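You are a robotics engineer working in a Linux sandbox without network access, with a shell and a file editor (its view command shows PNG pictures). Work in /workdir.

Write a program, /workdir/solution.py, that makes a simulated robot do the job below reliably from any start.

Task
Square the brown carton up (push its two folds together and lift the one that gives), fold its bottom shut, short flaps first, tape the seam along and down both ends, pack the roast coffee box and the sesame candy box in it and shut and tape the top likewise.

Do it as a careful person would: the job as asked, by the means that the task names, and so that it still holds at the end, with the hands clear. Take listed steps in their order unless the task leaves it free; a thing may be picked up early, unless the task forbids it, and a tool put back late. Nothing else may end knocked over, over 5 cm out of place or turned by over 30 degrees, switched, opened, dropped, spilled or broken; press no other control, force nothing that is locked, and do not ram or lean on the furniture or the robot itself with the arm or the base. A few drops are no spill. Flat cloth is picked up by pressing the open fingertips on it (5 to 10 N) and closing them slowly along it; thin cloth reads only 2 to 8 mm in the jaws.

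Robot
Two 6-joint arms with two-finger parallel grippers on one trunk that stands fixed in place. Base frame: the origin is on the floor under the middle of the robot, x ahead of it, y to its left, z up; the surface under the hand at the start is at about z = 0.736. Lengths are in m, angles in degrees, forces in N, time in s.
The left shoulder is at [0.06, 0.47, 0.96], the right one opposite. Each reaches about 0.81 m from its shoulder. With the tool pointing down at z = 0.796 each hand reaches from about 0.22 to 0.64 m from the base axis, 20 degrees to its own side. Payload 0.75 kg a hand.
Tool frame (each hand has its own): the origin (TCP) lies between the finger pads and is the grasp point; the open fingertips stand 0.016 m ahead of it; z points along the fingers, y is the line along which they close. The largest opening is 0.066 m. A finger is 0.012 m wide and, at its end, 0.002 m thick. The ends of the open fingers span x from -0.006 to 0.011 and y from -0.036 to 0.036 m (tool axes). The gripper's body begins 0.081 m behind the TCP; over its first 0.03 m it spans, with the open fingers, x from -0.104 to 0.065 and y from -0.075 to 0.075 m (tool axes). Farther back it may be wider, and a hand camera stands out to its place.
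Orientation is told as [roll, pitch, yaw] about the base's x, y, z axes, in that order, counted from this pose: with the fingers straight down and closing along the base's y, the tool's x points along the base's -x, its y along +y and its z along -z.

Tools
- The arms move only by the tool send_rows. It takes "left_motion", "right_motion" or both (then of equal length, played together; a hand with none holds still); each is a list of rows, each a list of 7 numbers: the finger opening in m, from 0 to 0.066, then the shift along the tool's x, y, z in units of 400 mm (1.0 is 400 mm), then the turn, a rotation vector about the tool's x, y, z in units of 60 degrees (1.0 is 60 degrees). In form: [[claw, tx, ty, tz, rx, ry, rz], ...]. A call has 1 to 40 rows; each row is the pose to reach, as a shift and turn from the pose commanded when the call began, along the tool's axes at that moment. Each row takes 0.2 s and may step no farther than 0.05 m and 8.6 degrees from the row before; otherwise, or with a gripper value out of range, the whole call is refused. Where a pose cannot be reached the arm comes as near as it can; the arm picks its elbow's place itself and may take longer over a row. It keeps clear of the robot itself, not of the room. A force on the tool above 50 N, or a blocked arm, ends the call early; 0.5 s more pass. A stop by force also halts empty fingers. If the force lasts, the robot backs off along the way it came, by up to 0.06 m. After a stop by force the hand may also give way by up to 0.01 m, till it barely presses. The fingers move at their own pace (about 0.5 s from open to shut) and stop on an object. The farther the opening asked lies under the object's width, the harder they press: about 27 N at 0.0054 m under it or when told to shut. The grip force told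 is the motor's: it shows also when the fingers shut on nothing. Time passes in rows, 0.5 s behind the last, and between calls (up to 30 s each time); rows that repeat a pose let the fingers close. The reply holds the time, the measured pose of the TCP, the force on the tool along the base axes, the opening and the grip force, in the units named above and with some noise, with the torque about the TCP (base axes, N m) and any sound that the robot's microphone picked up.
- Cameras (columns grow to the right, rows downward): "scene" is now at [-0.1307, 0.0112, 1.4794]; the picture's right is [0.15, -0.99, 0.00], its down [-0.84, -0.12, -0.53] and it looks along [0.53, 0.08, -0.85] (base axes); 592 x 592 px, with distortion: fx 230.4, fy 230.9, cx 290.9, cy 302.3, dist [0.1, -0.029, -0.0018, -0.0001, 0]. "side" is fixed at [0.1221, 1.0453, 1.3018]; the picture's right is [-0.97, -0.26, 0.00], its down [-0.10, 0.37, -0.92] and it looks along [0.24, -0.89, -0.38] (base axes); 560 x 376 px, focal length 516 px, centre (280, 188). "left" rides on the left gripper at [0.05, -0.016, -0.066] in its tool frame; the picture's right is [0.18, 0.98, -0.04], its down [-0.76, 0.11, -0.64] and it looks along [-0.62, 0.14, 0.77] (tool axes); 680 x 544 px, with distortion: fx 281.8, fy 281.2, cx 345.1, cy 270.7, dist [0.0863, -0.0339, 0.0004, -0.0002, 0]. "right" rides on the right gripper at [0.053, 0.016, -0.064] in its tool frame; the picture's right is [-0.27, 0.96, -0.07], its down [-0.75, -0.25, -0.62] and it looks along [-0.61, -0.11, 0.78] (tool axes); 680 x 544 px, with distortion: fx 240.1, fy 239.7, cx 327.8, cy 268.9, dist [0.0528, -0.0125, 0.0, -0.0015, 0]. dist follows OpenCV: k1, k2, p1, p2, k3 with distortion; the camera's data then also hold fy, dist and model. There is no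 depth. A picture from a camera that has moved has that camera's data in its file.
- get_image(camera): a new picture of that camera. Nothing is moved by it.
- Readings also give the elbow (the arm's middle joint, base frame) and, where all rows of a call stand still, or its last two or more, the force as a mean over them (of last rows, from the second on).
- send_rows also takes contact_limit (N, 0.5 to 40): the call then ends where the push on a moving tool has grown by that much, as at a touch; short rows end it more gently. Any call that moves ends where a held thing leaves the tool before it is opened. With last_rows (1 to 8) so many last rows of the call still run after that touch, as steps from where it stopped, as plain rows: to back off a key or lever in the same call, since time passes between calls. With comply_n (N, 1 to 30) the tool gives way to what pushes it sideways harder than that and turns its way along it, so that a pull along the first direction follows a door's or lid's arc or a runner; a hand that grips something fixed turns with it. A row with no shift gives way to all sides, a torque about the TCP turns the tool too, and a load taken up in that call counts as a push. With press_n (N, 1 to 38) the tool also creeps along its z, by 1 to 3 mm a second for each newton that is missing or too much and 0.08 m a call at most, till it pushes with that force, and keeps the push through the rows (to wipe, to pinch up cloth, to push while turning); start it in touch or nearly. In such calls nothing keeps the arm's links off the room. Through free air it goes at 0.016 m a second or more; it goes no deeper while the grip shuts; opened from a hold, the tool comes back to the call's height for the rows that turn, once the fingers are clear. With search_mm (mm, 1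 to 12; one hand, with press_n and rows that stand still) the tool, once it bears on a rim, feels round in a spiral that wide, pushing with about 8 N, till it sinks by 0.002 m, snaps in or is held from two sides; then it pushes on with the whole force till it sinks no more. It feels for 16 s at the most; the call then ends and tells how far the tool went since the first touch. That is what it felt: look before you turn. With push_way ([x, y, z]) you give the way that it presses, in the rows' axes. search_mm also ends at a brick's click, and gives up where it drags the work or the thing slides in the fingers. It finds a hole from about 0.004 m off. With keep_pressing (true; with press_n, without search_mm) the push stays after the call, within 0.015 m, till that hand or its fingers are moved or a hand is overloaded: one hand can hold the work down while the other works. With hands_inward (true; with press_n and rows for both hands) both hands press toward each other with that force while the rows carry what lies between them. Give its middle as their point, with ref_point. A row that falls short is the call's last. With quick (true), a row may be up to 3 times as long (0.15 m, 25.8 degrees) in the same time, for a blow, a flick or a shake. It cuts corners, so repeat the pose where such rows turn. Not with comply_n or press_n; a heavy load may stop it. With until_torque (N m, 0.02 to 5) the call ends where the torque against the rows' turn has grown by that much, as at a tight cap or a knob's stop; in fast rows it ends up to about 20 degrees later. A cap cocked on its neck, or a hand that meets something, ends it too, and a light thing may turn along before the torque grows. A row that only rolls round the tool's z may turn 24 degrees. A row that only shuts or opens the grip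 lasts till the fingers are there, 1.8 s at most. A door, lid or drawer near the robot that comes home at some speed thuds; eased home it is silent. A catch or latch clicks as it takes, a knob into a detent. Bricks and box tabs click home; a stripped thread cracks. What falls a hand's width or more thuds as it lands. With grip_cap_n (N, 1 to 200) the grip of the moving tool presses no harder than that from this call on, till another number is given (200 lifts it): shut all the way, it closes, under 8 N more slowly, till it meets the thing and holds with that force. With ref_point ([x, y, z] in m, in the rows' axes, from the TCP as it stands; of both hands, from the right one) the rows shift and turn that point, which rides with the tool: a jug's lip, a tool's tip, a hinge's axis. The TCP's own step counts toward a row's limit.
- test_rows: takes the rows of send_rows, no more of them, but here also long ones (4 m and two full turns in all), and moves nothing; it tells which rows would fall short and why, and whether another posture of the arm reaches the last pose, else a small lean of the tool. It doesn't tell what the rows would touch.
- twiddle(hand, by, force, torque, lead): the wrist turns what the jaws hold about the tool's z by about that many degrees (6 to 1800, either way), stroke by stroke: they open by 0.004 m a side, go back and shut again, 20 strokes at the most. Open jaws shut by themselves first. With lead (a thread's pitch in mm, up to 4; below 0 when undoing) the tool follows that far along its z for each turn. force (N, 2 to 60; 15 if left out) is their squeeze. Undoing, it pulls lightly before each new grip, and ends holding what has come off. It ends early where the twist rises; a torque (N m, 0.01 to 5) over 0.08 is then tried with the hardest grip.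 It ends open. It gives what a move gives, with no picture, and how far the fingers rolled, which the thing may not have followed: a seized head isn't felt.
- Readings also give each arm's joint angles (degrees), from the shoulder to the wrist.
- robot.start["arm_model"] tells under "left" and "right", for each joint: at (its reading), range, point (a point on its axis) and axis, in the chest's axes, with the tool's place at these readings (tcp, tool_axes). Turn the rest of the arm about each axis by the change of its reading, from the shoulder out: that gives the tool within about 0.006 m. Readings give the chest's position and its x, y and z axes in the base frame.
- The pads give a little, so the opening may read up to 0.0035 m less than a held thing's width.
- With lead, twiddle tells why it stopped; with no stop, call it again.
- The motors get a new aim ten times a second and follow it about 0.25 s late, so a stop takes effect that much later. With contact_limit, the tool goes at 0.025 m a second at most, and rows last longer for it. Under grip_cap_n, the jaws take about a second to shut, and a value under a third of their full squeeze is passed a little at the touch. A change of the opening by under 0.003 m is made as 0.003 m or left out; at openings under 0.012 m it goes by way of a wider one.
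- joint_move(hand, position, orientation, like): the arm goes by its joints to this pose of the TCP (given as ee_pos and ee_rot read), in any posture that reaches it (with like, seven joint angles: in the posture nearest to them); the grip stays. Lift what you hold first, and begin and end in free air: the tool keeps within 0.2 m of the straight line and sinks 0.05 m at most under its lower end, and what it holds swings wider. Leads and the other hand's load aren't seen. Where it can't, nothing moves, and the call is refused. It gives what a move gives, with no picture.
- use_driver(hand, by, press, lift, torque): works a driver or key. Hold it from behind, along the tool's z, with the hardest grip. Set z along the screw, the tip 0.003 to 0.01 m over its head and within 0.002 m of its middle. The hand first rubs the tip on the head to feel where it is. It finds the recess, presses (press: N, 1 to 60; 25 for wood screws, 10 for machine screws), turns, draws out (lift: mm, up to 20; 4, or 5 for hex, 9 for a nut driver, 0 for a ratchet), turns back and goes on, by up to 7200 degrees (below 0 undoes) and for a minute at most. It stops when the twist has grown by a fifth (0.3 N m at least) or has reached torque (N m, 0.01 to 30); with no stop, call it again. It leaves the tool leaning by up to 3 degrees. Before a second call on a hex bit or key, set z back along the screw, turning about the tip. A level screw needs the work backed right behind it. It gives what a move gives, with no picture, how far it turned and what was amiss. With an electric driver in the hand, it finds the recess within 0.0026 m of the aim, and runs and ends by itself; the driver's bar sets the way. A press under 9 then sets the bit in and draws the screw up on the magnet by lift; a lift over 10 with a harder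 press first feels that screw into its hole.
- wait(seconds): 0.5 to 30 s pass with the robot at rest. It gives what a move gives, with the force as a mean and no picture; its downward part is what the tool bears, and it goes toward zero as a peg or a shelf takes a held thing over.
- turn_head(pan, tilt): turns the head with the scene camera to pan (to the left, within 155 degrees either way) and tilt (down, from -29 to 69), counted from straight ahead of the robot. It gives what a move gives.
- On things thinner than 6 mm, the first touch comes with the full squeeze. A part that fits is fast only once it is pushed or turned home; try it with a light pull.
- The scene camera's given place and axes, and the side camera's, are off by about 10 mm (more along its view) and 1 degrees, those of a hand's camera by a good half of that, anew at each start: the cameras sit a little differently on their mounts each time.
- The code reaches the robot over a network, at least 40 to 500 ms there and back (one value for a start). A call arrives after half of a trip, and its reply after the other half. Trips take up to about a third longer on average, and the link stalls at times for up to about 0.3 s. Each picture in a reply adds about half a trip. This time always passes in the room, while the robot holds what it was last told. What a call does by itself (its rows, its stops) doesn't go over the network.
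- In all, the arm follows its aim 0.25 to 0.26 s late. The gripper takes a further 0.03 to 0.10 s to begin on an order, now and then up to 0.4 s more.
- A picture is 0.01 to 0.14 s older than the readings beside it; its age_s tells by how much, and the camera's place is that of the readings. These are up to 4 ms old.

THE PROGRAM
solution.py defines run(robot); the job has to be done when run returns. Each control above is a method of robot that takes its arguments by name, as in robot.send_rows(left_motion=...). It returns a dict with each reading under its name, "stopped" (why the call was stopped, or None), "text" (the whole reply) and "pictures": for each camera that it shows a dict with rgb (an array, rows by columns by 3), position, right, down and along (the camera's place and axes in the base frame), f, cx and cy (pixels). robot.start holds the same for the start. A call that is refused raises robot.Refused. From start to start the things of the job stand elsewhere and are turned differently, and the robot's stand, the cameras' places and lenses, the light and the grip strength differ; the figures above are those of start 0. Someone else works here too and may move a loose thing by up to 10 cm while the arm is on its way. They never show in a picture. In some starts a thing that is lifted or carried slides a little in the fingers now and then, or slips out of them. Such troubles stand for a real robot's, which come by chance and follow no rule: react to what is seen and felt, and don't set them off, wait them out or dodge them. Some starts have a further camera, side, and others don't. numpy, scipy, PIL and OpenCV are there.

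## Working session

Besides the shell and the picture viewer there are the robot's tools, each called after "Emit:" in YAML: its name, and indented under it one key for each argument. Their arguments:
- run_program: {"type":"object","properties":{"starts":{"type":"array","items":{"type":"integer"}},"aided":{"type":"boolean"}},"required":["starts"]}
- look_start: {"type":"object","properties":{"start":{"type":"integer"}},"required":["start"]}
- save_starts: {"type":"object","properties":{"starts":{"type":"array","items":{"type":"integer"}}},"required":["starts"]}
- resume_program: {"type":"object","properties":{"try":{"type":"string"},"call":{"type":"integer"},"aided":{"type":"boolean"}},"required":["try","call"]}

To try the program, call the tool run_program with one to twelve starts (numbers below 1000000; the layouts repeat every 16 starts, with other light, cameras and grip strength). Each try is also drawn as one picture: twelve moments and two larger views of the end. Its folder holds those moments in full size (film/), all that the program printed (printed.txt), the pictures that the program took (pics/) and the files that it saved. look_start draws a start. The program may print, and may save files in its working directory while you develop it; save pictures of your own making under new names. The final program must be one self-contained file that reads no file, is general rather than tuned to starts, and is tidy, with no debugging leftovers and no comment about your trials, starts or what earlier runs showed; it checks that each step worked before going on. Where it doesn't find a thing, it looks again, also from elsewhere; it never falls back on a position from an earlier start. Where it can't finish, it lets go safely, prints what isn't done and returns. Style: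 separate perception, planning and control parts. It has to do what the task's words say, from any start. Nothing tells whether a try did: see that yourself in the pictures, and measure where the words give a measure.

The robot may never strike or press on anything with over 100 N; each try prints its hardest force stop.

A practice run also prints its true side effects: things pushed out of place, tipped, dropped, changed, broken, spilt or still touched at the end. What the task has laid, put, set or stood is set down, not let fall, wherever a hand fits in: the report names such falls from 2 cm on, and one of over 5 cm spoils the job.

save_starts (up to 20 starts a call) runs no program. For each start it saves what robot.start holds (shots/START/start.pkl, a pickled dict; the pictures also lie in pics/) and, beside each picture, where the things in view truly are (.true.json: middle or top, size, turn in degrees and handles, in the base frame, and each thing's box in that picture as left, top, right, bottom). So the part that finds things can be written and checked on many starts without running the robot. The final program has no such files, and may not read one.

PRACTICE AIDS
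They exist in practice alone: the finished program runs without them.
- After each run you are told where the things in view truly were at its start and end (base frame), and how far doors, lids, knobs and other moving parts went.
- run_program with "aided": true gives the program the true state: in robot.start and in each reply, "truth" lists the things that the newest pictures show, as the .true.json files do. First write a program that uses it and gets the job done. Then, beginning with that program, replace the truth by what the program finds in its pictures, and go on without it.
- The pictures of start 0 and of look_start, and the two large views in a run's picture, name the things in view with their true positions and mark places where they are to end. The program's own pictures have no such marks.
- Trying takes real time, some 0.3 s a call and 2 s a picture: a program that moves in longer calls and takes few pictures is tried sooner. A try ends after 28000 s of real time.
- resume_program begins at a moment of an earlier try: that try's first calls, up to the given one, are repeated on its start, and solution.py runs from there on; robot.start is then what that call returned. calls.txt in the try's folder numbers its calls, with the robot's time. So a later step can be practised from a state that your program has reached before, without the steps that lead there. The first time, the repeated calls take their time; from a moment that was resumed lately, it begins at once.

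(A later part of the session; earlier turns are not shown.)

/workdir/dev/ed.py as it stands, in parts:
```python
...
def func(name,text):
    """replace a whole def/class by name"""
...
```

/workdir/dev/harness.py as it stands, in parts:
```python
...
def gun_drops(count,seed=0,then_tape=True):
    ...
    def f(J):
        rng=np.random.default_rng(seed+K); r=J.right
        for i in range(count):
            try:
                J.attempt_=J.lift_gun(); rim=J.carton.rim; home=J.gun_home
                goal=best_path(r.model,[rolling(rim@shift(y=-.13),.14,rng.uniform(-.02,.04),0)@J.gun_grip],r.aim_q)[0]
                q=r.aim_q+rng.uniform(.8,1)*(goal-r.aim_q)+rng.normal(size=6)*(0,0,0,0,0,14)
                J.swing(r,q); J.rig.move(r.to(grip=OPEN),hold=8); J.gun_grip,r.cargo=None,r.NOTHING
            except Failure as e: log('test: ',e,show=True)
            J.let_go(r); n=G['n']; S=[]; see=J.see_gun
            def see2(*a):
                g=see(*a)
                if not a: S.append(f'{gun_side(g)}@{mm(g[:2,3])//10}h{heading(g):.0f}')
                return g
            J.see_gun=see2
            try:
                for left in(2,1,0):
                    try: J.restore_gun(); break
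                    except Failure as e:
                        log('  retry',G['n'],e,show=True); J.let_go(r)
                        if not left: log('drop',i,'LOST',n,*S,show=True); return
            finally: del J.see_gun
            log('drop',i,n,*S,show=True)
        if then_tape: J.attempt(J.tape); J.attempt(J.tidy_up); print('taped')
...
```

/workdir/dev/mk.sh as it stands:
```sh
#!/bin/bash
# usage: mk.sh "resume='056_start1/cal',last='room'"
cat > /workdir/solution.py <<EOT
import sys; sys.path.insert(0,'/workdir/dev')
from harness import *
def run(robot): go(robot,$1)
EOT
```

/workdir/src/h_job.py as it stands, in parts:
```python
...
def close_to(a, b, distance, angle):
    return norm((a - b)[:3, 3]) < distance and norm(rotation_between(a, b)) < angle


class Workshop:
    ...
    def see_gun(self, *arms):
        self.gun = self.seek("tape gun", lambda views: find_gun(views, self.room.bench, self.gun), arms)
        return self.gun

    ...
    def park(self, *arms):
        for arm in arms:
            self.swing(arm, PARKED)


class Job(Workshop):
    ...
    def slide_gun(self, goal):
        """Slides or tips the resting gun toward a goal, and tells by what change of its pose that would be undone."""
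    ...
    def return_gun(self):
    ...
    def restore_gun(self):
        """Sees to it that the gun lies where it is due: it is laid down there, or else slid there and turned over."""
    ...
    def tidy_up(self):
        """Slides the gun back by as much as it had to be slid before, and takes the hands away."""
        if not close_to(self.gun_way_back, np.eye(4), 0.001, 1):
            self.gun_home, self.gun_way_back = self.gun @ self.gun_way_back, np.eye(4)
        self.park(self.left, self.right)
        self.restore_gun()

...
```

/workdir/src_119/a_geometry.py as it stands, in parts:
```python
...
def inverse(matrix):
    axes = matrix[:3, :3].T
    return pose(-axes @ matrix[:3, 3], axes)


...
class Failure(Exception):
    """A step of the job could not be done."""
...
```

Emit:
resume_program:
  try: "115_start233"
  call: 610
  aided: true

```text
start 233: the program ran to its end; ended at 2490 s after 704 calls; force stops 0; side effects: none; picture: runs/120_start233/film.png
truly, at the start (base frame, m): brown carton middle [0.375, -0.104, 0.739], turned -29.0 degrees; roast coffee box middle [0.578, 0.057, 0.766], turned 120.0 degrees; brown carton inside top [0.353, -0.143, 0.816], turned -29.0 degrees; sesame candy box middle [0.268, 0.178, 0.757], turned -150.0 degrees; brown carton left bottom flap middle [0.303, -0.161, 0.746], turned to 0.0 degrees (shut 90.0, open 0.0); brown carton front bottom flap middle [0.332, -0.182, 0.739], turned to 0.0 degrees (shut 90.0, open 0.0); brown carton left wall middle [0.344, -0.087, 0.746], turned to 2.0 degrees (shut 90.0, open 0.0); yellow lantern pane middle [0.364, 0.954, 0.797], turned -88.0 degrees; red lantern pane middle [0.419, 0.957, 0.797], turned -88.0 degrees; brown carton left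 top flap middle [0.385, -0.012, 0.746], turned to 0.0 degrees (shut 90.0, open 0.0); brown carton back bottom flap middle [0.463, -0.254, 0.749], turned to 0.0 degrees (shut 90.0, open 0.0); green lantern pane middle [0.475, 0.959, 0.797], turned -88.0 degrees; brown carton front top flap middle [0.418, -0.026, 0.739], turned to 0.0 degrees (shut 90.0, open 0.0); brown carton back wall middle [0.506, -0.176, 0.749], turned to 178.0 degrees (shut 90.0, open 0.0); brown carton right bottom flap middle [0.496, -0.267, 0.742], turned to -0.0 degrees (shut 90.0, open 0.0); brown carton back top flap middle [0.549, -0.098, 0.749], turned to 0.0 degrees (shut 90.0, open 0.0)
truly, at the end (base frame, m): brown carton middle [0.352, -0.14, 0.79], turned 154.0 degrees; roast coffee box middle [0.328, -0.042, 0.773], turned 65.0 degrees; brown carton inside top [0.386, -0.071, 0.745], turned 154.0 degrees; sesame candy box middle [0.398, -0.07, 0.762], turned -113.0 degrees; red tape gun middle [0.475, -0.53, 0.767], turned 56.0 degrees
truly, parts that move: brown carton left bottom flap turns from 90 (shut) to 0 (open) degrees: 0 at the start, -5.1 to 101.5 on the way, 89.7 at the end; brown carton front bottom flap turns from 90 (shut) to 0 (open) degrees: 0 at the start, -82.6 to 90.3 on the way, 90 at the end; brown carton left wall turns from 90 (shut) to 0 (open) degrees: 2 at the start, 2 to 135 on the way, 88.8 at the end; brown carton left top flap turns from 90 (shut) to 0 (open) degrees: 0 at the start, -0.5 to 103.6 on the way, 90 at the end; brown carton back bottom flap turns from 90 (shut) to 0 (open) degrees: 0 at the start, -23.8 to 90.7 on the way, 90 at the end; brown carton front top flap turns from 90 (shut) to 0 (open) degrees: 0 at the start, -82.1 to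 90.3 on the way, 90.3 at the end; brown carton back wall turns from 90 (shut) to 0 (open) degrees: 178 at the start, 45 to 178 on the way, 91.2 at the end; brown carton right bottom flap turns from 90 (shut) to 0 (open) degrees: -0 at the start, -1.2 to 104 on the way, 89.7 at the end
resumed dq [np.float64(0.0), np.float64(0.0)]
reached  610 1141.1
STOP 622 swing:132 stopped in row 28 (right hand): the held thing left the tool; the commanded pose is now the measured one
test:  stopped in row 28 (right hand): the held thing left the tool; the commanded pose is now the measured one
drop 0 627 270@[ 45 -19]h157 270@[ 40 -48]h-20 0@[ 37 -52]h-33 0@[ 47 -52]h55
drop 1 706 270@[ 51 -25]h149 270@[ 40 -48]h-20 0@[ 38 -52]h-39 0@[ 47 -52]h55
drop 2 784 0@[ 46 -23]h164 0@[ 47 -53]h55
drop 3 822 270@[ 53 -30]h141 270@[ 41 -48]h-20 0@[ 40 -52]h-29 0@[ 47 -53]h56
drop 4 900 270@[ 53 -28]h152 270@[ 40 -48]h-20 0@[ 38 -52]h-40 0@[ 47 -53]h56
drop 5 978 270@[ 53 -25]h146 270@[ 40 -48]h-20 0@[ 38 -52]h-37 0@[ 47 -53]h56
drop 6 1056 180@[ 64 -42]h-149 180@[ 54 -44]h-153 180@[ 42 -46]h-21 270@[ 35 -50]h-15 270@[ 40 -48]h-19 0@[ 39 -52]h-21 0@[ 47 -53]h57
drop 7 1179 270@[ 55 -31]h142 270@[ 41 -49]h-21 0@[ 39 -51]h-23 0@[ 47 -54]h57
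taped
```

```bash
cd /workdir/dev; python3 - <<'E'
from ed import *
func('restore_gun','''    def restore_gun(self):
        """Sees to it that the gun lies where it is due: it is laid down there, or else slid there and turned over."""
        if self.gun_home is None:
            return
        if self.gun_grip is not None:
            self.return_gun()
        for _ in range(10):
            if close_to(self.see_gun(), self.gun_home, 0.02, 13):
                self.gun_home, self.gun_way_back = None, inverse(self.gun) @ self.gun_home @ self.gun_way_back
                return
            self.slide_gun(self.gun_home)
            self.park(self.right)
        raise Failure("the tape gun is not back in its place")
''')
func('tidy_up','''    def tidy_up(self):
        """Takes the hands away, and slides the gun back by as much as it has been shifted in the course of the job."""
        if self.gun_home is None:
            self.gun_home = self.gun
        self.gun_home, self.gun_way_back = self.gun_home @ self.gun_way_back, np.eye(4)
        self.park(self.left, self.right)
        self.restore_gun()
''')
E
sed -i 's/rng.uniform(.8,1)\*(goal-r.aim_q)+rng.normal(size=6)\*(0,0,0,0,0,14)/rng.uniform(.7,1)*(goal-r.aim_q)+rng.normal(size=6)*(0,0,0,0,6,22)-(0,2,4,0,0,8)/' harness.py
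./mk.sh "last='fold',extra=gun_drops(6,1)"
```

```text
(no output)
```

Emit:
run_program:
  starts: [80,88,83,94,90,86]
  aided: true

```text
start 80: the program ran to its end; ended at 988 s after 499 calls; force stops 0; side effects: gift carton back bottom is still touched; gift carton front bottom is still touched; picture: runs/121_start80/film.png
truly, at the start (base frame, m): roast coffee box middle [0.576, 0.08, 0.768], turned -14.0 degrees; brown carton inside top [0.383, -0.102, 0.815], turned -113.0 degrees; sesame candy box middle [0.372, 0.085, 0.758], turned -22.0 degrees; brown carton back wall middle [0.366, -0.258, 0.747], turned to 178.0 degrees (shut 90.0, open 0.0); brown carton back bottom flap middle [0.284, -0.224, 0.747], turned to 0.0 degrees (shut 90.0, open 0.0); brown carton right bottom flap middle [0.274, -0.258, 0.741], turned to -0.0 degrees (shut 90.0, open 0.0); brown carton back top flap middle [0.448, -0.292, 0.747], turned to 0.0 degrees (shut 90.0, open 0.0); brown carton front bottom flap middle [0.342, -0.085, 0.738], turned to 0.0 degrees (shut 90.0, open 0.0); brown carton left wall middle [0.437, -0.087, 0.744], turned to 2.0 degrees (shut 90.0, open 0.0); brown carton left bottom flap middle [0.359, -0.054, 0.744], turned to 0.0 degrees (shut 90.0, open 0.0); brown carton front top flap middle [0.506, -0.153, 0.738], turned to 0.0 degrees (shut 90.0, open 0.0); brown carton left top flap middle [0.516, -0.119, 0.744], turned to 0.0 degrees (shut 90.0, open 0.0); yellow lantern pane middle [0.601, 0.911, 0.791], turned -97.0 degrees; red tape gun middle [0.417, -0.532, 0.765], turned -29.0 degrees; carton leaflet middle [0.728, -0.26, 0.869], turned -95.0 degrees; red lantern pane middle [0.653, 0.905, 0.791], turned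 -97.0 degrees
truly, at the end (base frame, m): brown carton middle [0.376, -0.122, 0.862], turned -23.0 degrees; roast coffee box middle [0.581, 0.394, 0.768], turned -8.0 degrees; brown carton inside top [0.406, -0.051, 0.906], turned -23.0 degrees; sesame candy box middle [0.387, 0.421, 0.758], turned -8.0 degrees; brown carton left bottom flap middle [0.338, -0.022, 0.909], turned to 90.0 degrees (shut 90.0, open 0.0); brown carton front bottom flap middle [0.391, -0.086, 0.913], turned to 90.3 degrees (shut 90.0, open 0.0); brown carton back bottom flap middle [0.421, -0.015, 0.912], turned to 90.3 degrees (shut 90.0, open 0.0); brown carton left wall middle [0.302, -0.008, 0.862], turned to 89.9 degrees (shut 90.0, open 0.0); brown carton back wall middle [0.435, 0.02, 0.861], turned to 90.1 degrees (shut 90.0, open 0.0); brown carton right bottom flap middle [0.474, -0.079, 0.909], turned to 90.0 degrees (shut 90.0, open 0.0); brown carton left top flap middle [0.302, -0.009, 0.777], turned to 0.0 degrees (shut 90.0, open 0.0); brown carton back top flap middle [0.432, 0.011, 0.773], turned to 12.4 degrees (shut 90.0, open 0.0); brown carton front top flap middle [0.374, -0.126, 0.774], turned to -4.7 degrees (shut 90.0, open 0.0); brown carton right wall middle [0.509, -0.094, 0.862], turned to 89.9 degrees (shut 90.0, open 0.0); brown carton right top flap middle [0.508, -0.095, 0.777], turned to -0.0 degrees (shut 90.0, open 0.0)
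truly, parts that move: brown carton back wall turns from 90 (shut) to 0 (open) degrees: 178 at the start, 45 to 178 on the way, 90.1 at the end; brown carton back bottom flap turns from 90 (shut) to 0 (open) degrees: 0 at the start, -24.6 to 90.7 on the way, 90.3 at the end; brown carton right bottom flap turns from 90 (shut) to 0 (open) degrees: -0 at the start, -0.7 to 105.1 on the way, 90 at the end; brown carton back top flap turns from 90 (shut) to 0 (open) degrees: 0 at the start, -0.1 to 17.1 on the way, 12.4 at the end; brown carton front bottom flap turns from 90 (shut) to 0 (open) degrees: 0 at the start, -83.1 to 90.3 on the way, 90.3 at the end; brown carton left wall turns from 90 (shut) to 0 (open) degrees: 2 at the start, 2 to 135 on the way, 89.9 at the end; brown carton left bottom flap turns from 90 (shut) to 0 (open) degrees: 0 at the start, -5 to 100.5 on the way, 90 at the end; brown carton front top flap turns from 90 (shut) to 0 (open) degrees: 0 at the start, -10.3 to 2.6 on the way, -4.7 at the end
reached fold 356 675.2
drop 0 372 0@[ 68 -45]h117 0@[ 58 -45]h118 0@[ 48 -46]h118 0@[ 35 -45]h-28 0@[ 41 -54]h-28
  retry 462 the right hand cannot reach [0.63 0.57 0.87]
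  retry 479 the tape gun is not to be seen
  retry 496 the tape gun is not to be seen
drop 1 LOST 449 90@[61 64]h82

start 88: the program ran to its end; ended at 2101 s after 1144 calls; force stops 0; side effects: gift carton back bottom is still touched; gift carton front bottom is still touched; picture: runs/121_start88/film.png
truly, at the start (base frame, m): brown carton middle [0.355, -0.161, 0.733], turned -106.0 degrees; roast coffee box middle [0.484, 0.013, 0.759], turned -1.0 degrees; brown carton inside top [0.312, -0.149, 0.809], turned -106.0 degrees; sesame candy box middle [0.359, 0.098, 0.75], turned 5.0 degrees; brown carton back wall middle [0.313, -0.305, 0.742], turned to 178.0 degrees (shut 90.0, open 0.0); brown carton back top flap middle [0.399, -0.329, 0.742], turned to 0.0 degrees (shut 90.0, open 0.0); brown carton front top flap middle [0.44, -0.185, 0.733], turned to 0.0 degrees (shut 90.0, open 0.0); brown carton left wall middle [0.364, -0.127, 0.739], turned to 2.0 degrees (shut 90.0, open 0.0); brown carton left top flap middle [0.446, -0.15, 0.739], turned to 0.0 degrees (shut 90.0, open 0.0); brown carton left bottom flap middle [0.283, -0.104, 0.739], turned to 0.0 degrees (shut 90.0, open 0.0); brown carton back bottom flap middle [0.228, -0.281, 0.742], turned to 0.0 degrees (shut 90.0, open 0.0); brown carton front bottom flap middle [0.269, -0.136, 0.733], turned to 0.0 degrees (shut 90.0, open 0.0); carton leaflet middle [0.701, -0.285, 0.864], turned -92.0 degrees; red tape gun middle [0.355, -0.547, 0.76], turned 5.0 degrees
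truly, at the end (base frame, m): brown carton middle [0.326, -0.147, 0.854], turned -35.0 degrees; roast coffee box middle [0.334, 0.409, 0.759], turned -12.0 degrees; brown carton inside top [0.369, -0.085, 0.9], turned -35.0 degrees; sesame candy box middle [0.532, 0.394, 0.75], turned -9.0 degrees; brown carton left bottom flap middle [0.307, -0.04, 0.903], turned to 90.0 degrees (shut 90.0, open 0.0); brown carton back bottom flap middle [0.386, -0.05, 0.907], turned to 90.3 degrees (shut 90.0, open 0.0); brown carton left wall middle [0.276, -0.018, 0.856], turned to 92.4 degrees (shut 90.0, open 0.0); brown carton front bottom flap middle [0.347, -0.117, 0.906], turned to 89.1 degrees (shut 90.0, open 0.0); brown carton back wall middle [0.409, -0.018, 0.857], turned to 87.6 degrees (shut 90.0, open 0.0); brown carton right bottom flap middle [0.426, -0.127, 0.903], turned to 90.0 degrees (shut 90.0, open 0.0); brown carton left top flap middle [0.277, -0.017, 0.771], turned to 1.1 degrees (shut 90.0, open 0.0); brown carton back top flap middle [0.409, -0.017, 0.769], turned to 2.4 degrees (shut 90.0, open 0.0); brown carton right wall middle [0.459, -0.146, 0.856], turned to 92.4 degrees (shut 90.0, open 0.0); brown carton right top flap middle [0.461, -0.145, 0.771], turned to -1.1 degrees (shut 90.0, open 0.0); red tape gun middle [0.515, -0.167, 0.76], turned -116.0 degrees
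truly, parts that move: brown carton back wall turns from 90 (shut) to 0 (open) degrees: 178 at the start, 45 to 178 on the way, 87.6 at the end; brown carton back top flap turns from 90 (shut) to 0 (open) degrees: 0 at the start, -4.2 to 9 on the way, 2.4 at the end; brown carton front top flap turns from 90 (shut) to 0 (open) degrees: 0 at the start, -6.5 to 19.1 on the way, 15.1 at the end; brown carton left wall turns from 90 (shut) to 0 (open) degrees: 2 at the start, 2 to 135 on the way, 92.4 at the end; brown carton left top flap turns from 90 (shut) to 0 (open) degrees: 0 at the start, 0 to 3.3 on the way, 1.1 at the end; brown carton left bottom flap turns from 90 (shut) to 0 (open) degrees: 0 at the start, -5 to 103.9 on the way, 90 at the end; brown carton back bottom flap turns from 90 (shut) to 0 (open) degrees: 0 at the start, -24.7 to 90.5 on the way, 90.3 at the end; brown carton front bottom flap turns from 90 (shut) to 0 (open) degrees: 0 at the start, -83.1 to 90.3 on the way, 89.1 at the end
STOP 169 swing:132<park:152<calibrate:189 left hand out of reach, approached as far as the arm can: row 9 (row 9: the arm can't take that pose from this posture; short by 0.033 m and 7.0 degrees)
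STOP 196 swing:132<park:152<calibrate:189 right hand out of reach, approached as far as the arm can: row 33 (row 33: joint 4, 6 at its end (1 is at the shoulder); short by 0.016 m and 7.0 degrees)
STOP 197 swing:132<park:152<calibrate:189 right hand out of reach, approached as far as the arm can: row 20 (row 20: the arm can't take that pose from this posture; short by 0.015 m and 4.0 degrees)
reached fold 362 646.9
drop 0 391 180@[ 46 -44]h118 180@[ 38 -45]h6 180@[ 34 -37]h22 180@[ 38 -45]h8 270@[ 33 -56]h27 270@[ 37 -47]h44 0@[ 40 -52]h61 0@[ 43 -55]h4
drop 1 531 270@[ 62 -41]h71 270@[ 37 -48]h-18 0@[ 40 -56]h26 0@[ 43 -55]h3
drop 2 603 0@[ 59 -40]h106 0@[ 49 -43]h104 0@[ 43 -55]h54 0@[ 43 -55]h3
drop 3 668 0@[ 57 -31]h77 0@[ 49 -37]h74 0@[ 36 -45]h3 0@[ 43 -55]h4
drop 4 731 0@[ 59 -43]h101 0@[ 49 -44]h101 0@[ 36 -45]h3 0@[ 43 -55]h4
  retry 909 the tape gun is not back in its place
  retry 1022 the tape gun is not back in its place
  retry 1141 the tape gun is not back in its place
drop 5 LOST 796 0@[ 54 -21]h161 90@[ 53 -19]h-124 90@[ 53 -19]h-125 90@[ 53 -19]h-125 90@[ 53 -19]h-125 90@[ 53 -19]h-125 90@[ 53 -19]h-125 90@[ 53 -19]h-125 90@[ 53 -19]h-125 90@[ 53 -19]h-125 90@[ 53 -19]h-125 90@[ 53 -19]h-125 90@[ 53 -19]h-125 90@[ 53 -19]h-125 90@[ 53 -19]h-125 90@[ 53 -19]h-125 90@[ 53 -19]h-125 90@[ 53 -19]h-125 90@[ 53 -19]h-125 90@[ 53 -19]h-125 90@[ 53 -19]h-125 90@[ 53 -19]h-125 90@[ 53 -19]h-125 90@[ 53 -19]h-125 90@[ 53 -19]h-125 90@[ 53 -19]h-125 90@[ 53 -19]h-125 90@[ 53 -19]h-125 90@[ 53 -19]h-125 90@[ 53 -19]h-125

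start 83: the program ran to its end; ended at 760 s after 470 calls; force stops 0; side effects: parcel gun on the floor; gift carton back bottom is still touched; gift carton front bottom is still touched; picture: runs/121_start83/film.png
truly, at the start (base frame, m): brown carton middle [0.497, 0.006, 0.736], turned -99.0 degrees; roast coffee box middle [0.394, 0.18, 0.766], turned 160.0 degrees; brown carton inside top [0.453, 0.013, 0.813], turned -99.0 degrees; sesame candy box middle [0.571, 0.158, 0.755], turned 174.0 degrees; brown carton left bottom flap middle [0.419, 0.054, 0.742], turned to 0.0 degrees (shut 90.0, open 0.0); brown carton front bottom flap middle [0.41, 0.02, 0.736], turned to 0.0 degrees (shut 90.0, open 0.0); brown carton back bottom flap middle [0.386, -0.128, 0.745], turned to 0.0 degrees (shut 90.0, open 0.0); brown carton left wall middle [0.503, 0.041, 0.742], turned to 2.0 degrees (shut 90.0, open 0.0); brown carton right bottom flap middle [0.384, -0.163, 0.739], turned to -0.0 degrees (shut 90.0, open 0.0); brown carton back wall middle [0.473, -0.142, 0.745], turned to 178.0 degrees (shut 90.0, open 0.0); brown carton left top flap middle [0.587, 0.027, 0.742], turned to 0.0 degrees (shut 90.0, open 0.0); brown carton right wall middle [0.468, -0.177, 0.739], turned to 2.0 degrees (shut 90.0, open 0.0); brown carton front top flap middle [0.585, -0.008, 0.736], turned to 0.0 degrees (shut 90.0, open 0.0); brown carton back top flap middle [0.561, -0.156, 0.745], turned to 0.0 degrees (shut 90.0, open 0.0); brown carton right top flap middle [0.552, -0.19, 0.739], turned to -0.0 degrees (shut 90.0, open 0.0)
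truly, at the end (base frame, m): brown carton middle [0.375, -0.132, 0.861], turned -24.0 degrees; roast coffee box middle [0.559, 0.402, 0.766], turned 172.0 degrees; brown carton inside top [0.406, -0.061, 0.905], turned -24.0 degrees; sesame candy box middle [0.381, 0.506, 0.755], turned -173.0 degrees; brown carton left bottom flap middle [0.34, -0.033, 0.907], turned to 90.0 degrees (shut 90.0, open 0.0); brown carton front bottom flap middle [0.391, -0.097, 0.911], turned to 90.3 degrees (shut 90.0, open 0.0); brown carton back bottom flap middle [0.426, -0.028, 0.91], turned to 90.3 degrees (shut 90.0, open 0.0); brown carton left wall middle [0.306, -0.017, 0.86], turned to 88.3 degrees (shut 90.0, open 0.0); brown carton back wall middle [0.441, 0.007, 0.86], turned to 91.7 degrees (shut 90.0, open 0.0); brown carton right bottom flap middle [0.476, -0.091, 0.907], turned to 90.0 degrees (shut 90.0, open 0.0); brown carton left top flap middle [0.306, -0.018, 0.775], turned to 0.0 degrees (shut 90.0, open 0.0); brown carton back top flap middle [0.438, 0.001, 0.772], turned to 9.5 degrees (shut 90.0, open 0.0); brown carton front top flap middle [0.375, -0.132, 0.772], turned to 0.1 degrees (shut 90.0, open 0.0); brown carton right wall middle [0.511, -0.108, 0.86], turned to 88.3 degrees (shut 90.0, open 0.0); brown carton right top flap middle [0.51, -0.108, 0.775], turned to -0.0 degrees (shut 90.0, open 0.0)
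truly, parts that move: brown carton left bottom flap turns from 90 (shut) to 0 (open) degrees: 0 at the start, -4.9 to 104 on the way, 90 at the end; brown carton front bottom flap turns from 90 (shut) to 0 (open) degrees: 0 at the start, -83.3 to 90.3 on the way, 90.3 at the end; brown carton back bottom flap turns from 90 (shut) to 0 (open) degrees: 0 at the start, -22.7 to 90.6 on the way, 90.3 at the end; brown carton left wall turns from 90 (shut) to 0 (open) degrees: 2 at the start, 2 to 135 on the way, 88.3 at the end; brown carton right bottom flap turns from 90 (shut) to 0 (open) degrees: -0 at the start, -0.9 to 104.6 on the way, 90 at the end; brown carton back wall turns from 90 (shut) to 0 (open) degrees: 178 at the start, 45 to 178 on the way, 91.7 at the end; brown carton left top flap turns from 90 (shut) to 0 (open) degrees: 0 at the start, 0 to 0 on the way, 0 at the end; brown carton right wall turns from 90 (shut) to 0 (open) degrees: 2 at the start, 2 to 135 on the way, 88.3 at the end
reached fold 300 463.1
drop 0 316 0@[ 67 -21]h167 0@[ 60 -28]h163 0@[ 54 -35]h158 0@[ 55 -41]h-24
  retry 433 the right hand cannot reach [0.67 0.63 0.86]
  retry 450 the tape gun is not to be seen
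  retry 467 the tape gun is not to be seen
drop 1 LOST 379 180@[ 68 -30]h-96 180@[ 60 -36]h-96 180@[ 53 -41]h-99 90@[72 76]h-94

start 94: the program ran to its end; ended at 1281 s after 769 calls; force stops 1, the hardest at 50 N; side effects: none; picture: runs/121_start94/film.png
truly, at the start (base frame, m): brown carton middle [0.327, -0.134, 0.738], turned -95.0 degrees; roast coffee box middle [0.301, 0.06, 0.766], turned -4.0 degrees; brown carton inside top [0.282, -0.13, 0.814], turned -95.0 degrees; sesame candy box middle [0.468, -0.005, 0.756], turned -4.0 degrees; brown carton left wall middle [0.33, -0.099, 0.744], turned to 2.0 degrees (shut 90.0, open 0.0); brown carton left top flap middle [0.415, -0.106, 0.744], turned to 0.0 degrees (shut 90.0, open 0.0); brown carton left bottom flap middle [0.245, -0.091, 0.744], turned to 0.0 degrees (shut 90.0, open 0.0); brown carton back top flap middle [0.402, -0.291, 0.747], turned to 0.0 degrees (shut 90.0, open 0.0); brown carton front top flap middle [0.415, -0.141, 0.738], turned to 0.0 degrees (shut 90.0, open 0.0); brown carton front bottom flap middle [0.238, -0.126, 0.738], turned to 0.0 degrees (shut 90.0, open 0.0); red tape gun middle [0.432, -0.59, 0.765], turned -2.0 degrees; brown carton back wall middle [0.314, -0.283, 0.747], turned to 178.0 degrees (shut 90.0, open 0.0); brown carton back bottom flap middle [0.225, -0.275, 0.747], turned to 0.0 degrees (shut 90.0, open 0.0)
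truly, at the end (base frame, m): brown carton middle [0.461, -0.011, 0.862], turned -34.0 degrees; roast coffee box middle [0.591, 0.359, 0.766], turned -12.0 degrees; brown carton inside top [0.503, 0.053, 0.907], turned -34.0 degrees; sesame candy box middle [0.352, 0.344, 0.756], turned -26.0 degrees; red tape gun middle [0.463, -0.331, 0.823], turned 177.0 degrees; yellow lantern pane middle [0.443, 0.827, 0.796], turned -90.0 degrees; red lantern pane middle [0.5, 0.827, 0.796], turned -90.0 degrees
truly, parts that move: brown carton left wall turns from 90 (shut) to 0 (open) degrees: 2 at the start, 2 to 135 on the way, 87.4 at the end; brown carton left top flap turns from 90 (shut) to 0 (open) degrees: 0 at the start, 0 to 0 on the way, 0 at the end; brown carton left bottom flap turns from 90 (shut) to 0 (open) degrees: 0 at the start, -5 to 105.2 on the way, 89.5 at the end; brown carton back top flap turns from 90 (shut) to 0 (open) degrees: 0 at the start, -0.5 to 3 on the way, -0 at the end; brown carton front top flap turns from 90 (shut) to 0 (open) degrees: 0 at the start, -0.9 to 1.5 on the way, 0.3 at the end; brown carton front bottom flap turns from 90 (shut) to 0 (open) degrees: 0 at the start, -82.9 to 90.3 on the way, 52.9 at the end; brown carton back wall turns from 90 (shut) to 0 (open) degrees: 178 at the start, 45 to 178 on the way, 92.6 at the end; brown carton back bottom flap turns from 90 (shut) to 0 (open) degrees: 0 at the start, -24.8 to 90.6 on the way, 82.9 at the end
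reached fold 357 586.3
STOP 370  left_mean force: [-0.09, 1.08, 27.91] right_mean force: [-4.65, -1.18, -3.76] heard: thud stopped in row 2 (left hand): the force on the tool passed its limit at 50 N (the readings are from after the 
test:  stopped in row 2 (left hand): the force on the tool passed its limit at 50 N (the readings are from after the stop); the commanded pose is now the measured one
drop 0 375 0@[ 59 -34]h146 0@[ 51 -40]h141 0@[ 43 -59]h-2
  retry 535 the tape gun is not back in its place
  retry 653 the tape gun is not back in its place
  retry 766 the tape gun is not back in its place
drop 1 LOST 425 90@[ 56 -42]h164 90@[ 56 -42]h165 90@[ 56 -42]h165 90@[ 56 -42]h166 90@[ 56 -42]h166 90@[ 56 -42]h166 90@[ 57 -42]h166 90@[ 56 -42]h166 90@[ 56 -42]h166 90@[ 56 -42]h166 90@[ 56 -42]h166 90@[ 56 -42]h166 90@[ 56 -42]h166 90@[ 57 -42]h166 90@[ 56 -42]h166 90@[ 56 -42]h166 90@[ 56 -42]h166 90@[ 57 -42]h166 90@[ 56 -42]h166 90@[ 56 -42]h166 90@[ 56 -42]h166 90@[ 56 -42]h166 90@[ 56 -42]h166 90@[ 56 -42]h166 90@[ 56 -42]h166 90@[ 57 -42]h166 90@[ 56 -42]h166 90@[ 56 -42]h166 90@[ 56 -42]h166 90@[ 56 -42]h166

start 90: the program ran to its end; ended at 1244 s after 645 calls; force stops 0; side effects: gift carton back bottom is still touched; gift carton front bottom is still touched; picture: runs/121_start90/film.png
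truly, at the start (base frame, m): brown carton middle [0.313, 0.001, 0.746], turned -93.0 degrees; roast coffee box middle [0.466, 0.203, 0.773], turned -127.0 degrees; brown carton inside top [0.269, 0.003, 0.823], turned -93.0 degrees; sesame candy box middle [0.344, 0.19, 0.764], turned -109.0 degrees; brown carton back wall middle [0.306, -0.149, 0.756], turned to 178.0 degrees (shut 90.0, open 0.0); brown carton back top flap middle [0.395, -0.153, 0.756], turned to 0.0 degrees (shut 90.0, open 0.0); brown carton front top flap middle [0.402, -0.004, 0.746], turned to 0.0 degrees (shut 90.0, open 0.0); brown carton left wall middle [0.315, 0.036, 0.753], turned to 2.0 degrees (shut 90.0, open 0.0); brown carton left top flap middle [0.4, 0.032, 0.753], turned to 0.0 degrees (shut 90.0, open 0.0); brown carton back bottom flap middle [0.217, -0.145, 0.756], turned to 0.0 degrees (shut 90.0, open 0.0); brown carton front bottom flap middle [0.225, 0.005, 0.746], turned to 0.0 degrees (shut 90.0, open 0.0); brown carton left bottom flap middle [0.23, 0.04, 0.753], turned to 0.0 degrees (shut 90.0, open 0.0); carton leaflet middle [0.656, -0.028, 0.877], turned -97.0 degrees
truly, at the end (base frame, m): brown carton middle [0.358, -0.122, 0.871], turned -26.0 degrees; roast coffee box middle [0.351, 0.373, 0.773], turned 161.0 degrees; brown carton inside top [0.392, -0.052, 0.915], turned -26.0 degrees; sesame candy box middle [0.414, 0.508, 0.764], turned 6.0 degrees; brown carton left bottom flap middle [0.327, -0.023, 0.917], turned to 90.0 degrees (shut 90.0, open 0.0); brown carton front bottom flap middle [0.375, -0.087, 0.921], turned to 90.3 degrees (shut 90.0, open 0.0); brown carton back bottom flap middle [0.412, -0.02, 0.921], turned to 90.3 degrees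 (shut 90.0, open 0.0); brown carton left wall middle [0.293, -0.005, 0.871], turned to 88.1 degrees (shut 90.0, open 0.0); brown carton back wall middle [0.429, 0.015, 0.87], turned to 91.9 degrees (shut 90.0, open 0.0); brown carton right bottom flap middle [0.461, -0.084, 0.917], turned to 90.0 degrees (shut 90.0, open 0.0); brown carton left top flap middle [0.293, -0.005, 0.786], turned to 0.0 degrees (shut 90.0, open 0.0); brown carton back top flap middle [0.426, 0.009, 0.782], turned to 9.4 degrees (shut 90.0, open 0.0); brown carton front top flap middle [0.357, -0.125, 0.782], turned to -5.6 degrees (shut 90.0, open 0.0); brown carton right wall middle [0.495, -0.102, 0.871], turned to 88.1 degrees (shut 90.0, open 0.0); brown carton right top flap middle [0.494, -0.102, 0.786], turned to -0.0 degrees (shut 90.0, open 0.0); red tape gun middle [0.445, -0.465, 0.832], turned 23.0 degrees
truly, parts that move: brown carton back wall turns from 90 (shut) to 0 (open) degrees: 178 at the start, 45 to 178 on the way, 91.9 at the end; brown carton back top flap turns from 90 (shut) to 0 (open) degrees: 0 at the start, -0.4 to 12.9 on the way, 9.4 at the end; brown carton front top flap turns from 90 (shut) to 0 (open) degrees: 0 at the start, -9.3 to 6.4 on the way, -5.6 at the end; brown carton left wall turns from 90 (shut) to 0 (open) degrees: 2 at the start, 2 to 135 on the way, 88.1 at the end; brown carton left top flap turns from 90 (shut) to 0 (open) degrees: 0 at the start, 0 to 0 on the way, 0 at the end; brown carton back bottom flap turns from 90 (shut) to 0 (open) degrees: 0 at the start, -23.3 to 90.6 on the way, 90.3 at the end; brown carton front bottom flap turns from 90 (shut) to 0 (open) degrees: 0 at the start, -82.7 to 90.3 on the way, 90.3 at the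 end; brown carton left bottom flap turns from 90 (shut) to 0 (open) degrees: 0 at the start, -4.9 to 102.4 on the way, 90 at the end
reached fold 299 562.5
drop 0 315 0@[ 71 -31]h153 0@[ 62 -33]h-169 0@[ 53 -38]h-173 0@[ 49 -46]h-26
drop 1 376 0@[ 63 -37]h137 0@[ 54 -41]h135 0@[ 49 -46]h-25
drop 2 427 180@[ 72 -45]h-161 180@[ 62 -46]h-164 180@[ 51 -46]h-164 180@[ 42 -46]h-20 270@[ 39 -50]h-12 0@[ 40 -48]h-17 0@[ 50 -46]h-25
  retry 608 the tape gun is not to be seen
  retry 625 the tape gun is not to be seen
  retry 642 the tape gun is not to be seen
drop 3 LOST 542 180@[ 64 -40]h-169 180@[ 54 -43]h-173 180@[ 42 -45]h-20

start 86: the program ran to its end; ended at 952 s after 496 calls; force stops 0; side effects: parcel gun on the floor; gift carton back bottom is still touched; gift carton front bottom is still touched; picture: runs/121_start86/film.png
truly, at the start (base frame, m): brown carton middle [0.5, -0.165, 0.733], turned -107.0 degrees; roast coffee box middle [0.357, 0.103, 0.76], turned 47.0 degrees; brown carton inside top [0.457, -0.152, 0.81], turned -107.0 degrees; sesame candy box middle [0.501, 0.174, 0.751], turned -91.0 degrees; brown carton back bottom flap middle [0.371, -0.282, 0.742], turned to 0.0 degrees (shut 90.0, open 0.0); brown carton back wall middle [0.456, -0.308, 0.742], turned to 178.0 degrees (shut 90.0, open 0.0); brown carton right bottom flap middle [0.364, -0.317, 0.735], turned to -0.0 degrees (shut 90.0, open 0.0); brown carton front bottom flap middle [0.415, -0.139, 0.733], turned to 0.0 degrees (shut 90.0, open 0.0); brown carton left bottom flap middle [0.429, -0.107, 0.739], turned to 0.0 degrees (shut 90.0, open 0.0); brown carton back top flap middle [0.541, -0.335, 0.742], turned to 0.0 degrees (shut 90.0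, open 0.0); brown carton left wall middle [0.51, -0.132, 0.739], turned to 2.0 degrees (shut 90.0, open 0.0); yellow lantern pane middle [0.437, 0.927, 0.791], turned -85.0 degrees; brown carton front top flap middle [0.585, -0.191, 0.733], turned to 0.0 degrees (shut 90.0, open 0.0); brown carton left top flap middle [0.591, -0.157, 0.739], turned to 0.0 degrees (shut 90.0, open 0.0); red lantern pane middle [0.494, 0.931, 0.791], turned -85.0 degrees; green lantern pane middle [0.547, 0.936, 0.791], turned -85.0 degrees
truly, at the end (base frame, m): brown carton middle [0.353, -0.125, 0.858], turned -27.0 degrees; roast coffee box middle [0.517, 0.451, 0.76], turned 177.0 degrees; brown carton inside top [0.389, -0.056, 0.902], turned -27.0 degrees; sesame candy box middle [0.347, 0.36, 0.751], turned -21.0 degrees; brown carton left bottom flap middle [0.325, -0.025, 0.904], turned to 90.0 degrees (shut 90.0, open 0.0); brown carton front bottom flap middle [0.371, -0.091, 0.908], turned to 90.3 degrees (shut 90.0, open 0.0); brown carton back bottom flap middle [0.411, -0.025, 0.908], turned to 90.3 degrees (shut 90.0, open 0.0); brown carton left wall middle [0.292, -0.006, 0.857], turned to 87.8 degrees (shut 90.0, open 0.0); brown carton back wall middle [0.429, 0.009, 0.857], turned to 92.2 degrees (shut 90.0, open 0.0); brown carton right bottom flap middle [0.457, -0.09, 0.904], turned to 90.0 degrees (shut 90.0, open 0.0); brown carton left top flap middle [0.292, -0.006, 0.773], turned to 0.0 degrees (shut 90.0, open 0.0); brown carton back top flap middle [0.428, 0.007, 0.769], turned to 3.6 degrees (shut 90.0, open 0.0); brown carton front top flap middle [0.353, -0.125, 0.769], turned to 0.0 degrees (shut 90.0, open 0.0); brown carton right wall middle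 [0.491, -0.109, 0.858], turned to 87.8 degrees (shut 90.0, open 0.0); brown carton right top flap middle [0.49, -0.109, 0.773], turned to -0.0 degrees (shut 90.0, open 0.0)
truly, parts that move: brown carton back bottom flap turns from 90 (shut) to 0 (open) degrees: 0 at the start, -26.6 to 90.5 on the way, 90.3 at the end; brown carton back wall turns from 90 (shut) to 0 (open) degrees: 178 at the start, 45 to 178 on the way, 92.2 at the end; brown carton right bottom flap turns from 90 (shut) to 0 (open) degrees: -0 at the start, -0.6 to 105.3 on the way, 90 at the end; brown carton front bottom flap turns from 90 (shut) to 0 (open) degrees: 0 at the start, -82 to 90.3 on the way, 90.3 at the end; brown carton left bottom flap turns from 90 (shut) to 0 (open) degrees: 0 at the start, -5 to 100.3 on the way, 90 at the end; brown carton back top flap turns from 90 (shut) to 0 (open) degrees: 0 at the start, -0.5 to 5.5 on the way, 3.6 at the end; brown carton left wall turns from 90 (shut) to 0 (open) degrees: 2 at the start, 2 to 135 on the way, 87.8 at the end; brown carton front top flap turns from 90 (shut) to 0 (open) degrees: 0 at the start, -1 to 5.9 on the way, 0 at the end
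reached fold 357 670.7
STOP 460 swing:132<glances:65<seek:77 right hand out of reach, approached as far as the arm can: row 32 (row 32: the arm would meet the other arm; short by 0.018 m and 3.0 degrees)
STOP 461 swing:132<glances:65<seek:77 right hand out of reach, approached as far as the arm can: row 1 (row 1: the arm would meet the other arm; short by 0.029 m and 3.0 degrees)
STOP 462 swing:132<glances:65<seek:77 right hand out of reach, approached as far as the arm can: row 1 (row 1: the arm would meet the other arm; short by 0.032 m and 3.0 degrees)
STOP 463 swing:132<glances:65<seek:77 right hand out of reach, approached as far as the arm can: row 1 (row 1: the arm would meet the other arm; short by 0.032 m and 3.0 degrees)
  retry 463 the right arm does not follow its way
STOP 477 swing:132<glances:65<seek:77 right hand out of reach, approached as far as the arm can: row 32 (row 32: the arm would meet the other arm; short by 0.02 m and 4.0 degrees)
STOP 478 swing:132<glances:65<seek:77 right hand out of reach, approached as far as the arm can: row 1 (row 1: the arm would meet the other arm; short by 0.029 m and 3.0 degrees)
STOP 479 swing:132<glances:65<seek:77 right hand out of reach, approached as far as the arm can: row 1 (row 1: the arm would meet the other arm; short by 0.032 m and 3.0 degrees)
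STOP 480 swing:132<glances:65<seek:77 right hand out of reach, approached as far as the arm can: row 1 (row 1: the arm would meet the other arm; short by 0.031 m and 3.0 degrees)
  retry 480 the right arm does not follow its way
  retry 493 the tape gun is not to be seen
drop 0 LOST 373 180@[ 62 -39]h177 180@[ 52 -42]h175 180@[ 46 -45]h-21 90@[ 26 -47]h-94 90@[ 26 -46]h-95 270@[ 27 -53]h112
```

```bash
cd /workdir
grep -n "slide_gun\|release_gun\|see_gun" runs/121_start90/log.txt | awk '$1+0>0' | sed -n '/ 57[0-9] /,$p' | cut -c1-190 | sed 's/<restore_gun:[0-9]*//; s/sup \[.*//' | head -22; echo;  grep "slide_gun\|release_gun\|see_gun\|heard" runs/121_start86/log.txt | sed -n '/^ *40[0-9] /,$p' | cut -c1-190 | sed 's/<restore_gun:[0-9]*//; s/sup \[.*//' | head -22; ls runs/121_start90/v6* runs/121_start86/v4[0-3]*png
```

```text
320:  398 767s [slide_gun:643] r [ 570 -457  770] lag[1 0 1] F[ 8 -1 -5] g21.6/29N
321:  399 769s [slide_gun:643] r [ 543 -476  771] lag[0 1 0] F[ 7  0 -4] g21.6/28N
322:  400 770s [slide_gun:643] r [ 512 -484  770] lag[2 1 1] F[ 6  1 -6] g21.6/29N
323:  401 772s [slide_gun:643] r [ 487 -484  771] lag[-1  0  0] F[ 6 -1 -5] g21.6/29N
324:  402 774s [slide_gun:643] r [ 462 -474  772] lag[ 0 -1  0] F[ 6  0 -7] g21.6/29N
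325:  403 776s [slide_gun:643] r [ 446 -461  771] lag[0 0 0] F[ 4  0 -6] g21.6/29N
326:  404 778s [slide_gun:643] r [ 439 -446  772] lag[-1  1 -1] F[ 4  0 -5] g21.6/29N
327:  405 779s [slide_gun:643] r [ 438 -446  771] lag[0 1 0] F[ 6  0 -6] g21.6/29N
328:  406 780s [release_gun:613<slide_gun:644] r [ 438 -445  771] lag[0 1 0] F[ 3  0 -4] g21.6/28N
329:  407 782s [release_gun:614<slide_gun:644] r [ 437 -445  771] lag[1 0 0] F[ 2 -1 -3] g49.7/0N
330:  408 784s [release_gun:615<slide_gun:644] r [ 441 -444  853] lag[-3 -1 -2] F[ 0  0 -4] g49.7/0N
332:411 see_gun [restore_gun:698] [ 0.497 -0.453  0.742] -25 
334:413 see_gun [lift_gun:649] [ 0.497 -0.453  0.742] -25 
336:417 see_gun [grip_gun:600<lift_gun:656] [ 0.496 -0.454  0.742] -25 err [ 4  0 -1] handle [ 3 -2 -1] 
348:429 see_gun [restore_gun:698] [ 0.72  -0.445  0.799] -161 
350:  431 833s [drag_gun:623<slide_gun:637] r [ 697 -442  861] lag[-2 -1 -2] F[-7 -1  2] g0.0/23N
351:  432 835s [drag_gun:623<slide_gun:637] r [ 696 -442  820] lag[-1 -2 -2] F[0 1 5] g0.0/22N
352:  433 837s [drag_gun:624<slide_gun:637] r [ 696 -442  821] lag[ 0 -2 -2] F[ 4  1 11] g0.0/23N
353:  434 840s [drag_gun:625<slide_gun:637] r [ 600 -446  820] lag[-1  0  0] F[6 1 9] g0.0/23N
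354:  435 841s [drag_gun:625<slide_gun:637] r [ 598 -446  820] lag[0 1 0] F[4 0 9] g0.0/22N
355:  436 843s [drag_gun:627<slide_gun:637] r [ 599 -446  823] lag[-1  0 -2] F[ 0  0 -2] g0.0/22N
356:  437 844s [drag_gun:628<slide_gun:637] r [ 600 -444  901] lag[-2 -2 -1] F[ 1 -1 -2] g0.0/23N

  400 761s [slide_gun:643] r [ 426 -388  760] lag[-1  0  0] F[ 4  2 -2] g21.6/33N
  401 763s [slide_gun:643] r [ 393 -411  760] lag[1 0 1] F[ 4  1 -4] g21.6/33N
  402 764s [slide_gun:643] r [ 392 -412  760] lag[2 0 0] F[ 3  1 -3] g21.6/33N
  403 765s [release_gun:613<slide_gun:644] r [ 392 -411  760] lag[2 0 0] F[ 3  1 -3] g21.6/33N
  404 767s [release_gun:614<slide_gun:644] r [ 394 -412  761] lag[ 0  1 -1] F[ 4  1 -3] g49.7/0N
  405 769s [release_gun:615<slide_gun:644] r [ 394 -412  841] lag[ 0  0 -1] F[-2  1 -3] g49.7/0N
408 see_gun [restore_gun:698] [ 0.464 -0.449  0.787] -21 err [ 6 -5  1] handle [ 6 -3  7] 
412 see_gun [grip_gun:600<slide_gun:641] [ 0.459 -0.442  0.787] -21 err [ 0 -2  1] handle [ 0 -1  7] 
  413 785s [grip_gun:603<slide_gun:641] r [ 403 -405  816] lag[ 0  2 -2] F[ 2 -1  3] g49.7/0N
  414 787s [grip_gun:604<slide_gun:641] r [ 402 -402  769] lag[ 1 -1  2] F[-1  0  2] g49.7/0N
  415 789s [grip_gun:604<slide_gun:641] r [ 402 -402  758] lag[ 0 -1  1] F[ 1 -1  2] g49.7/0N
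  416 791s [grip_gun:605<slide_gun:641] r [ 402 -402  757] lag[ 1 -1  2] F[1 0 1] g21.6/33N
  417 792s [slide_gun:643] r [ 405 -411  776] lag[3 1 4] F[ 6  1 -7] g21.6/33N
  418 794s [slide_gun:643] r [ 406 -412  794] lag[1 0 1] F[ 1  0 -1] g21.6/33N
  419 796s [slide_gun:643] r [ 406 -417  802] lag[-1  1  0] F[-3  2 -1] g21.6/33N
  420 797s [slide_gun:643] r [ 404 -421  801] lag[-1  1  0] F[-2  1  0] g21.6/33N
  421 798s [slide_gun:643] r [ 403 -421  800] lag[0 0 1] F[-2  1 -1] g21.6/33N
  422 800s [release_gun:613<slide_gun:644] r [ 401 -420  798] lag[2 0 2] F[-2  2 -1] g21.6/32N
  423 801s [release_gun:614<slide_gun:644] r [ 402 -420  798] lag[1 0 2] F[-1  0  0] g49.9/0N
  424 803s [release_gun:615<slide_gun:644] r [ 436 -486  832] lag[-1  0  1] F[-1  1 -4] g49.9/1N
  heard 425 thud, thud
430 see_gun [restore_gun:698] [ 0.263 -0.468  0.776] -94 
runs/121_start86/v408_gun.png
runs/121_start86/v412_gun.png
runs/121_start86/v430_gun.png
runs/121_start90/v608_gun.pkl
runs/121_start90/v608_gun.png
runs/121_start90/v625_gun.pkl
runs/121_start90/v625_gun.png
runs/121_start90/v642_gun.pkl
runs/121_start90/v642_gun.png
```

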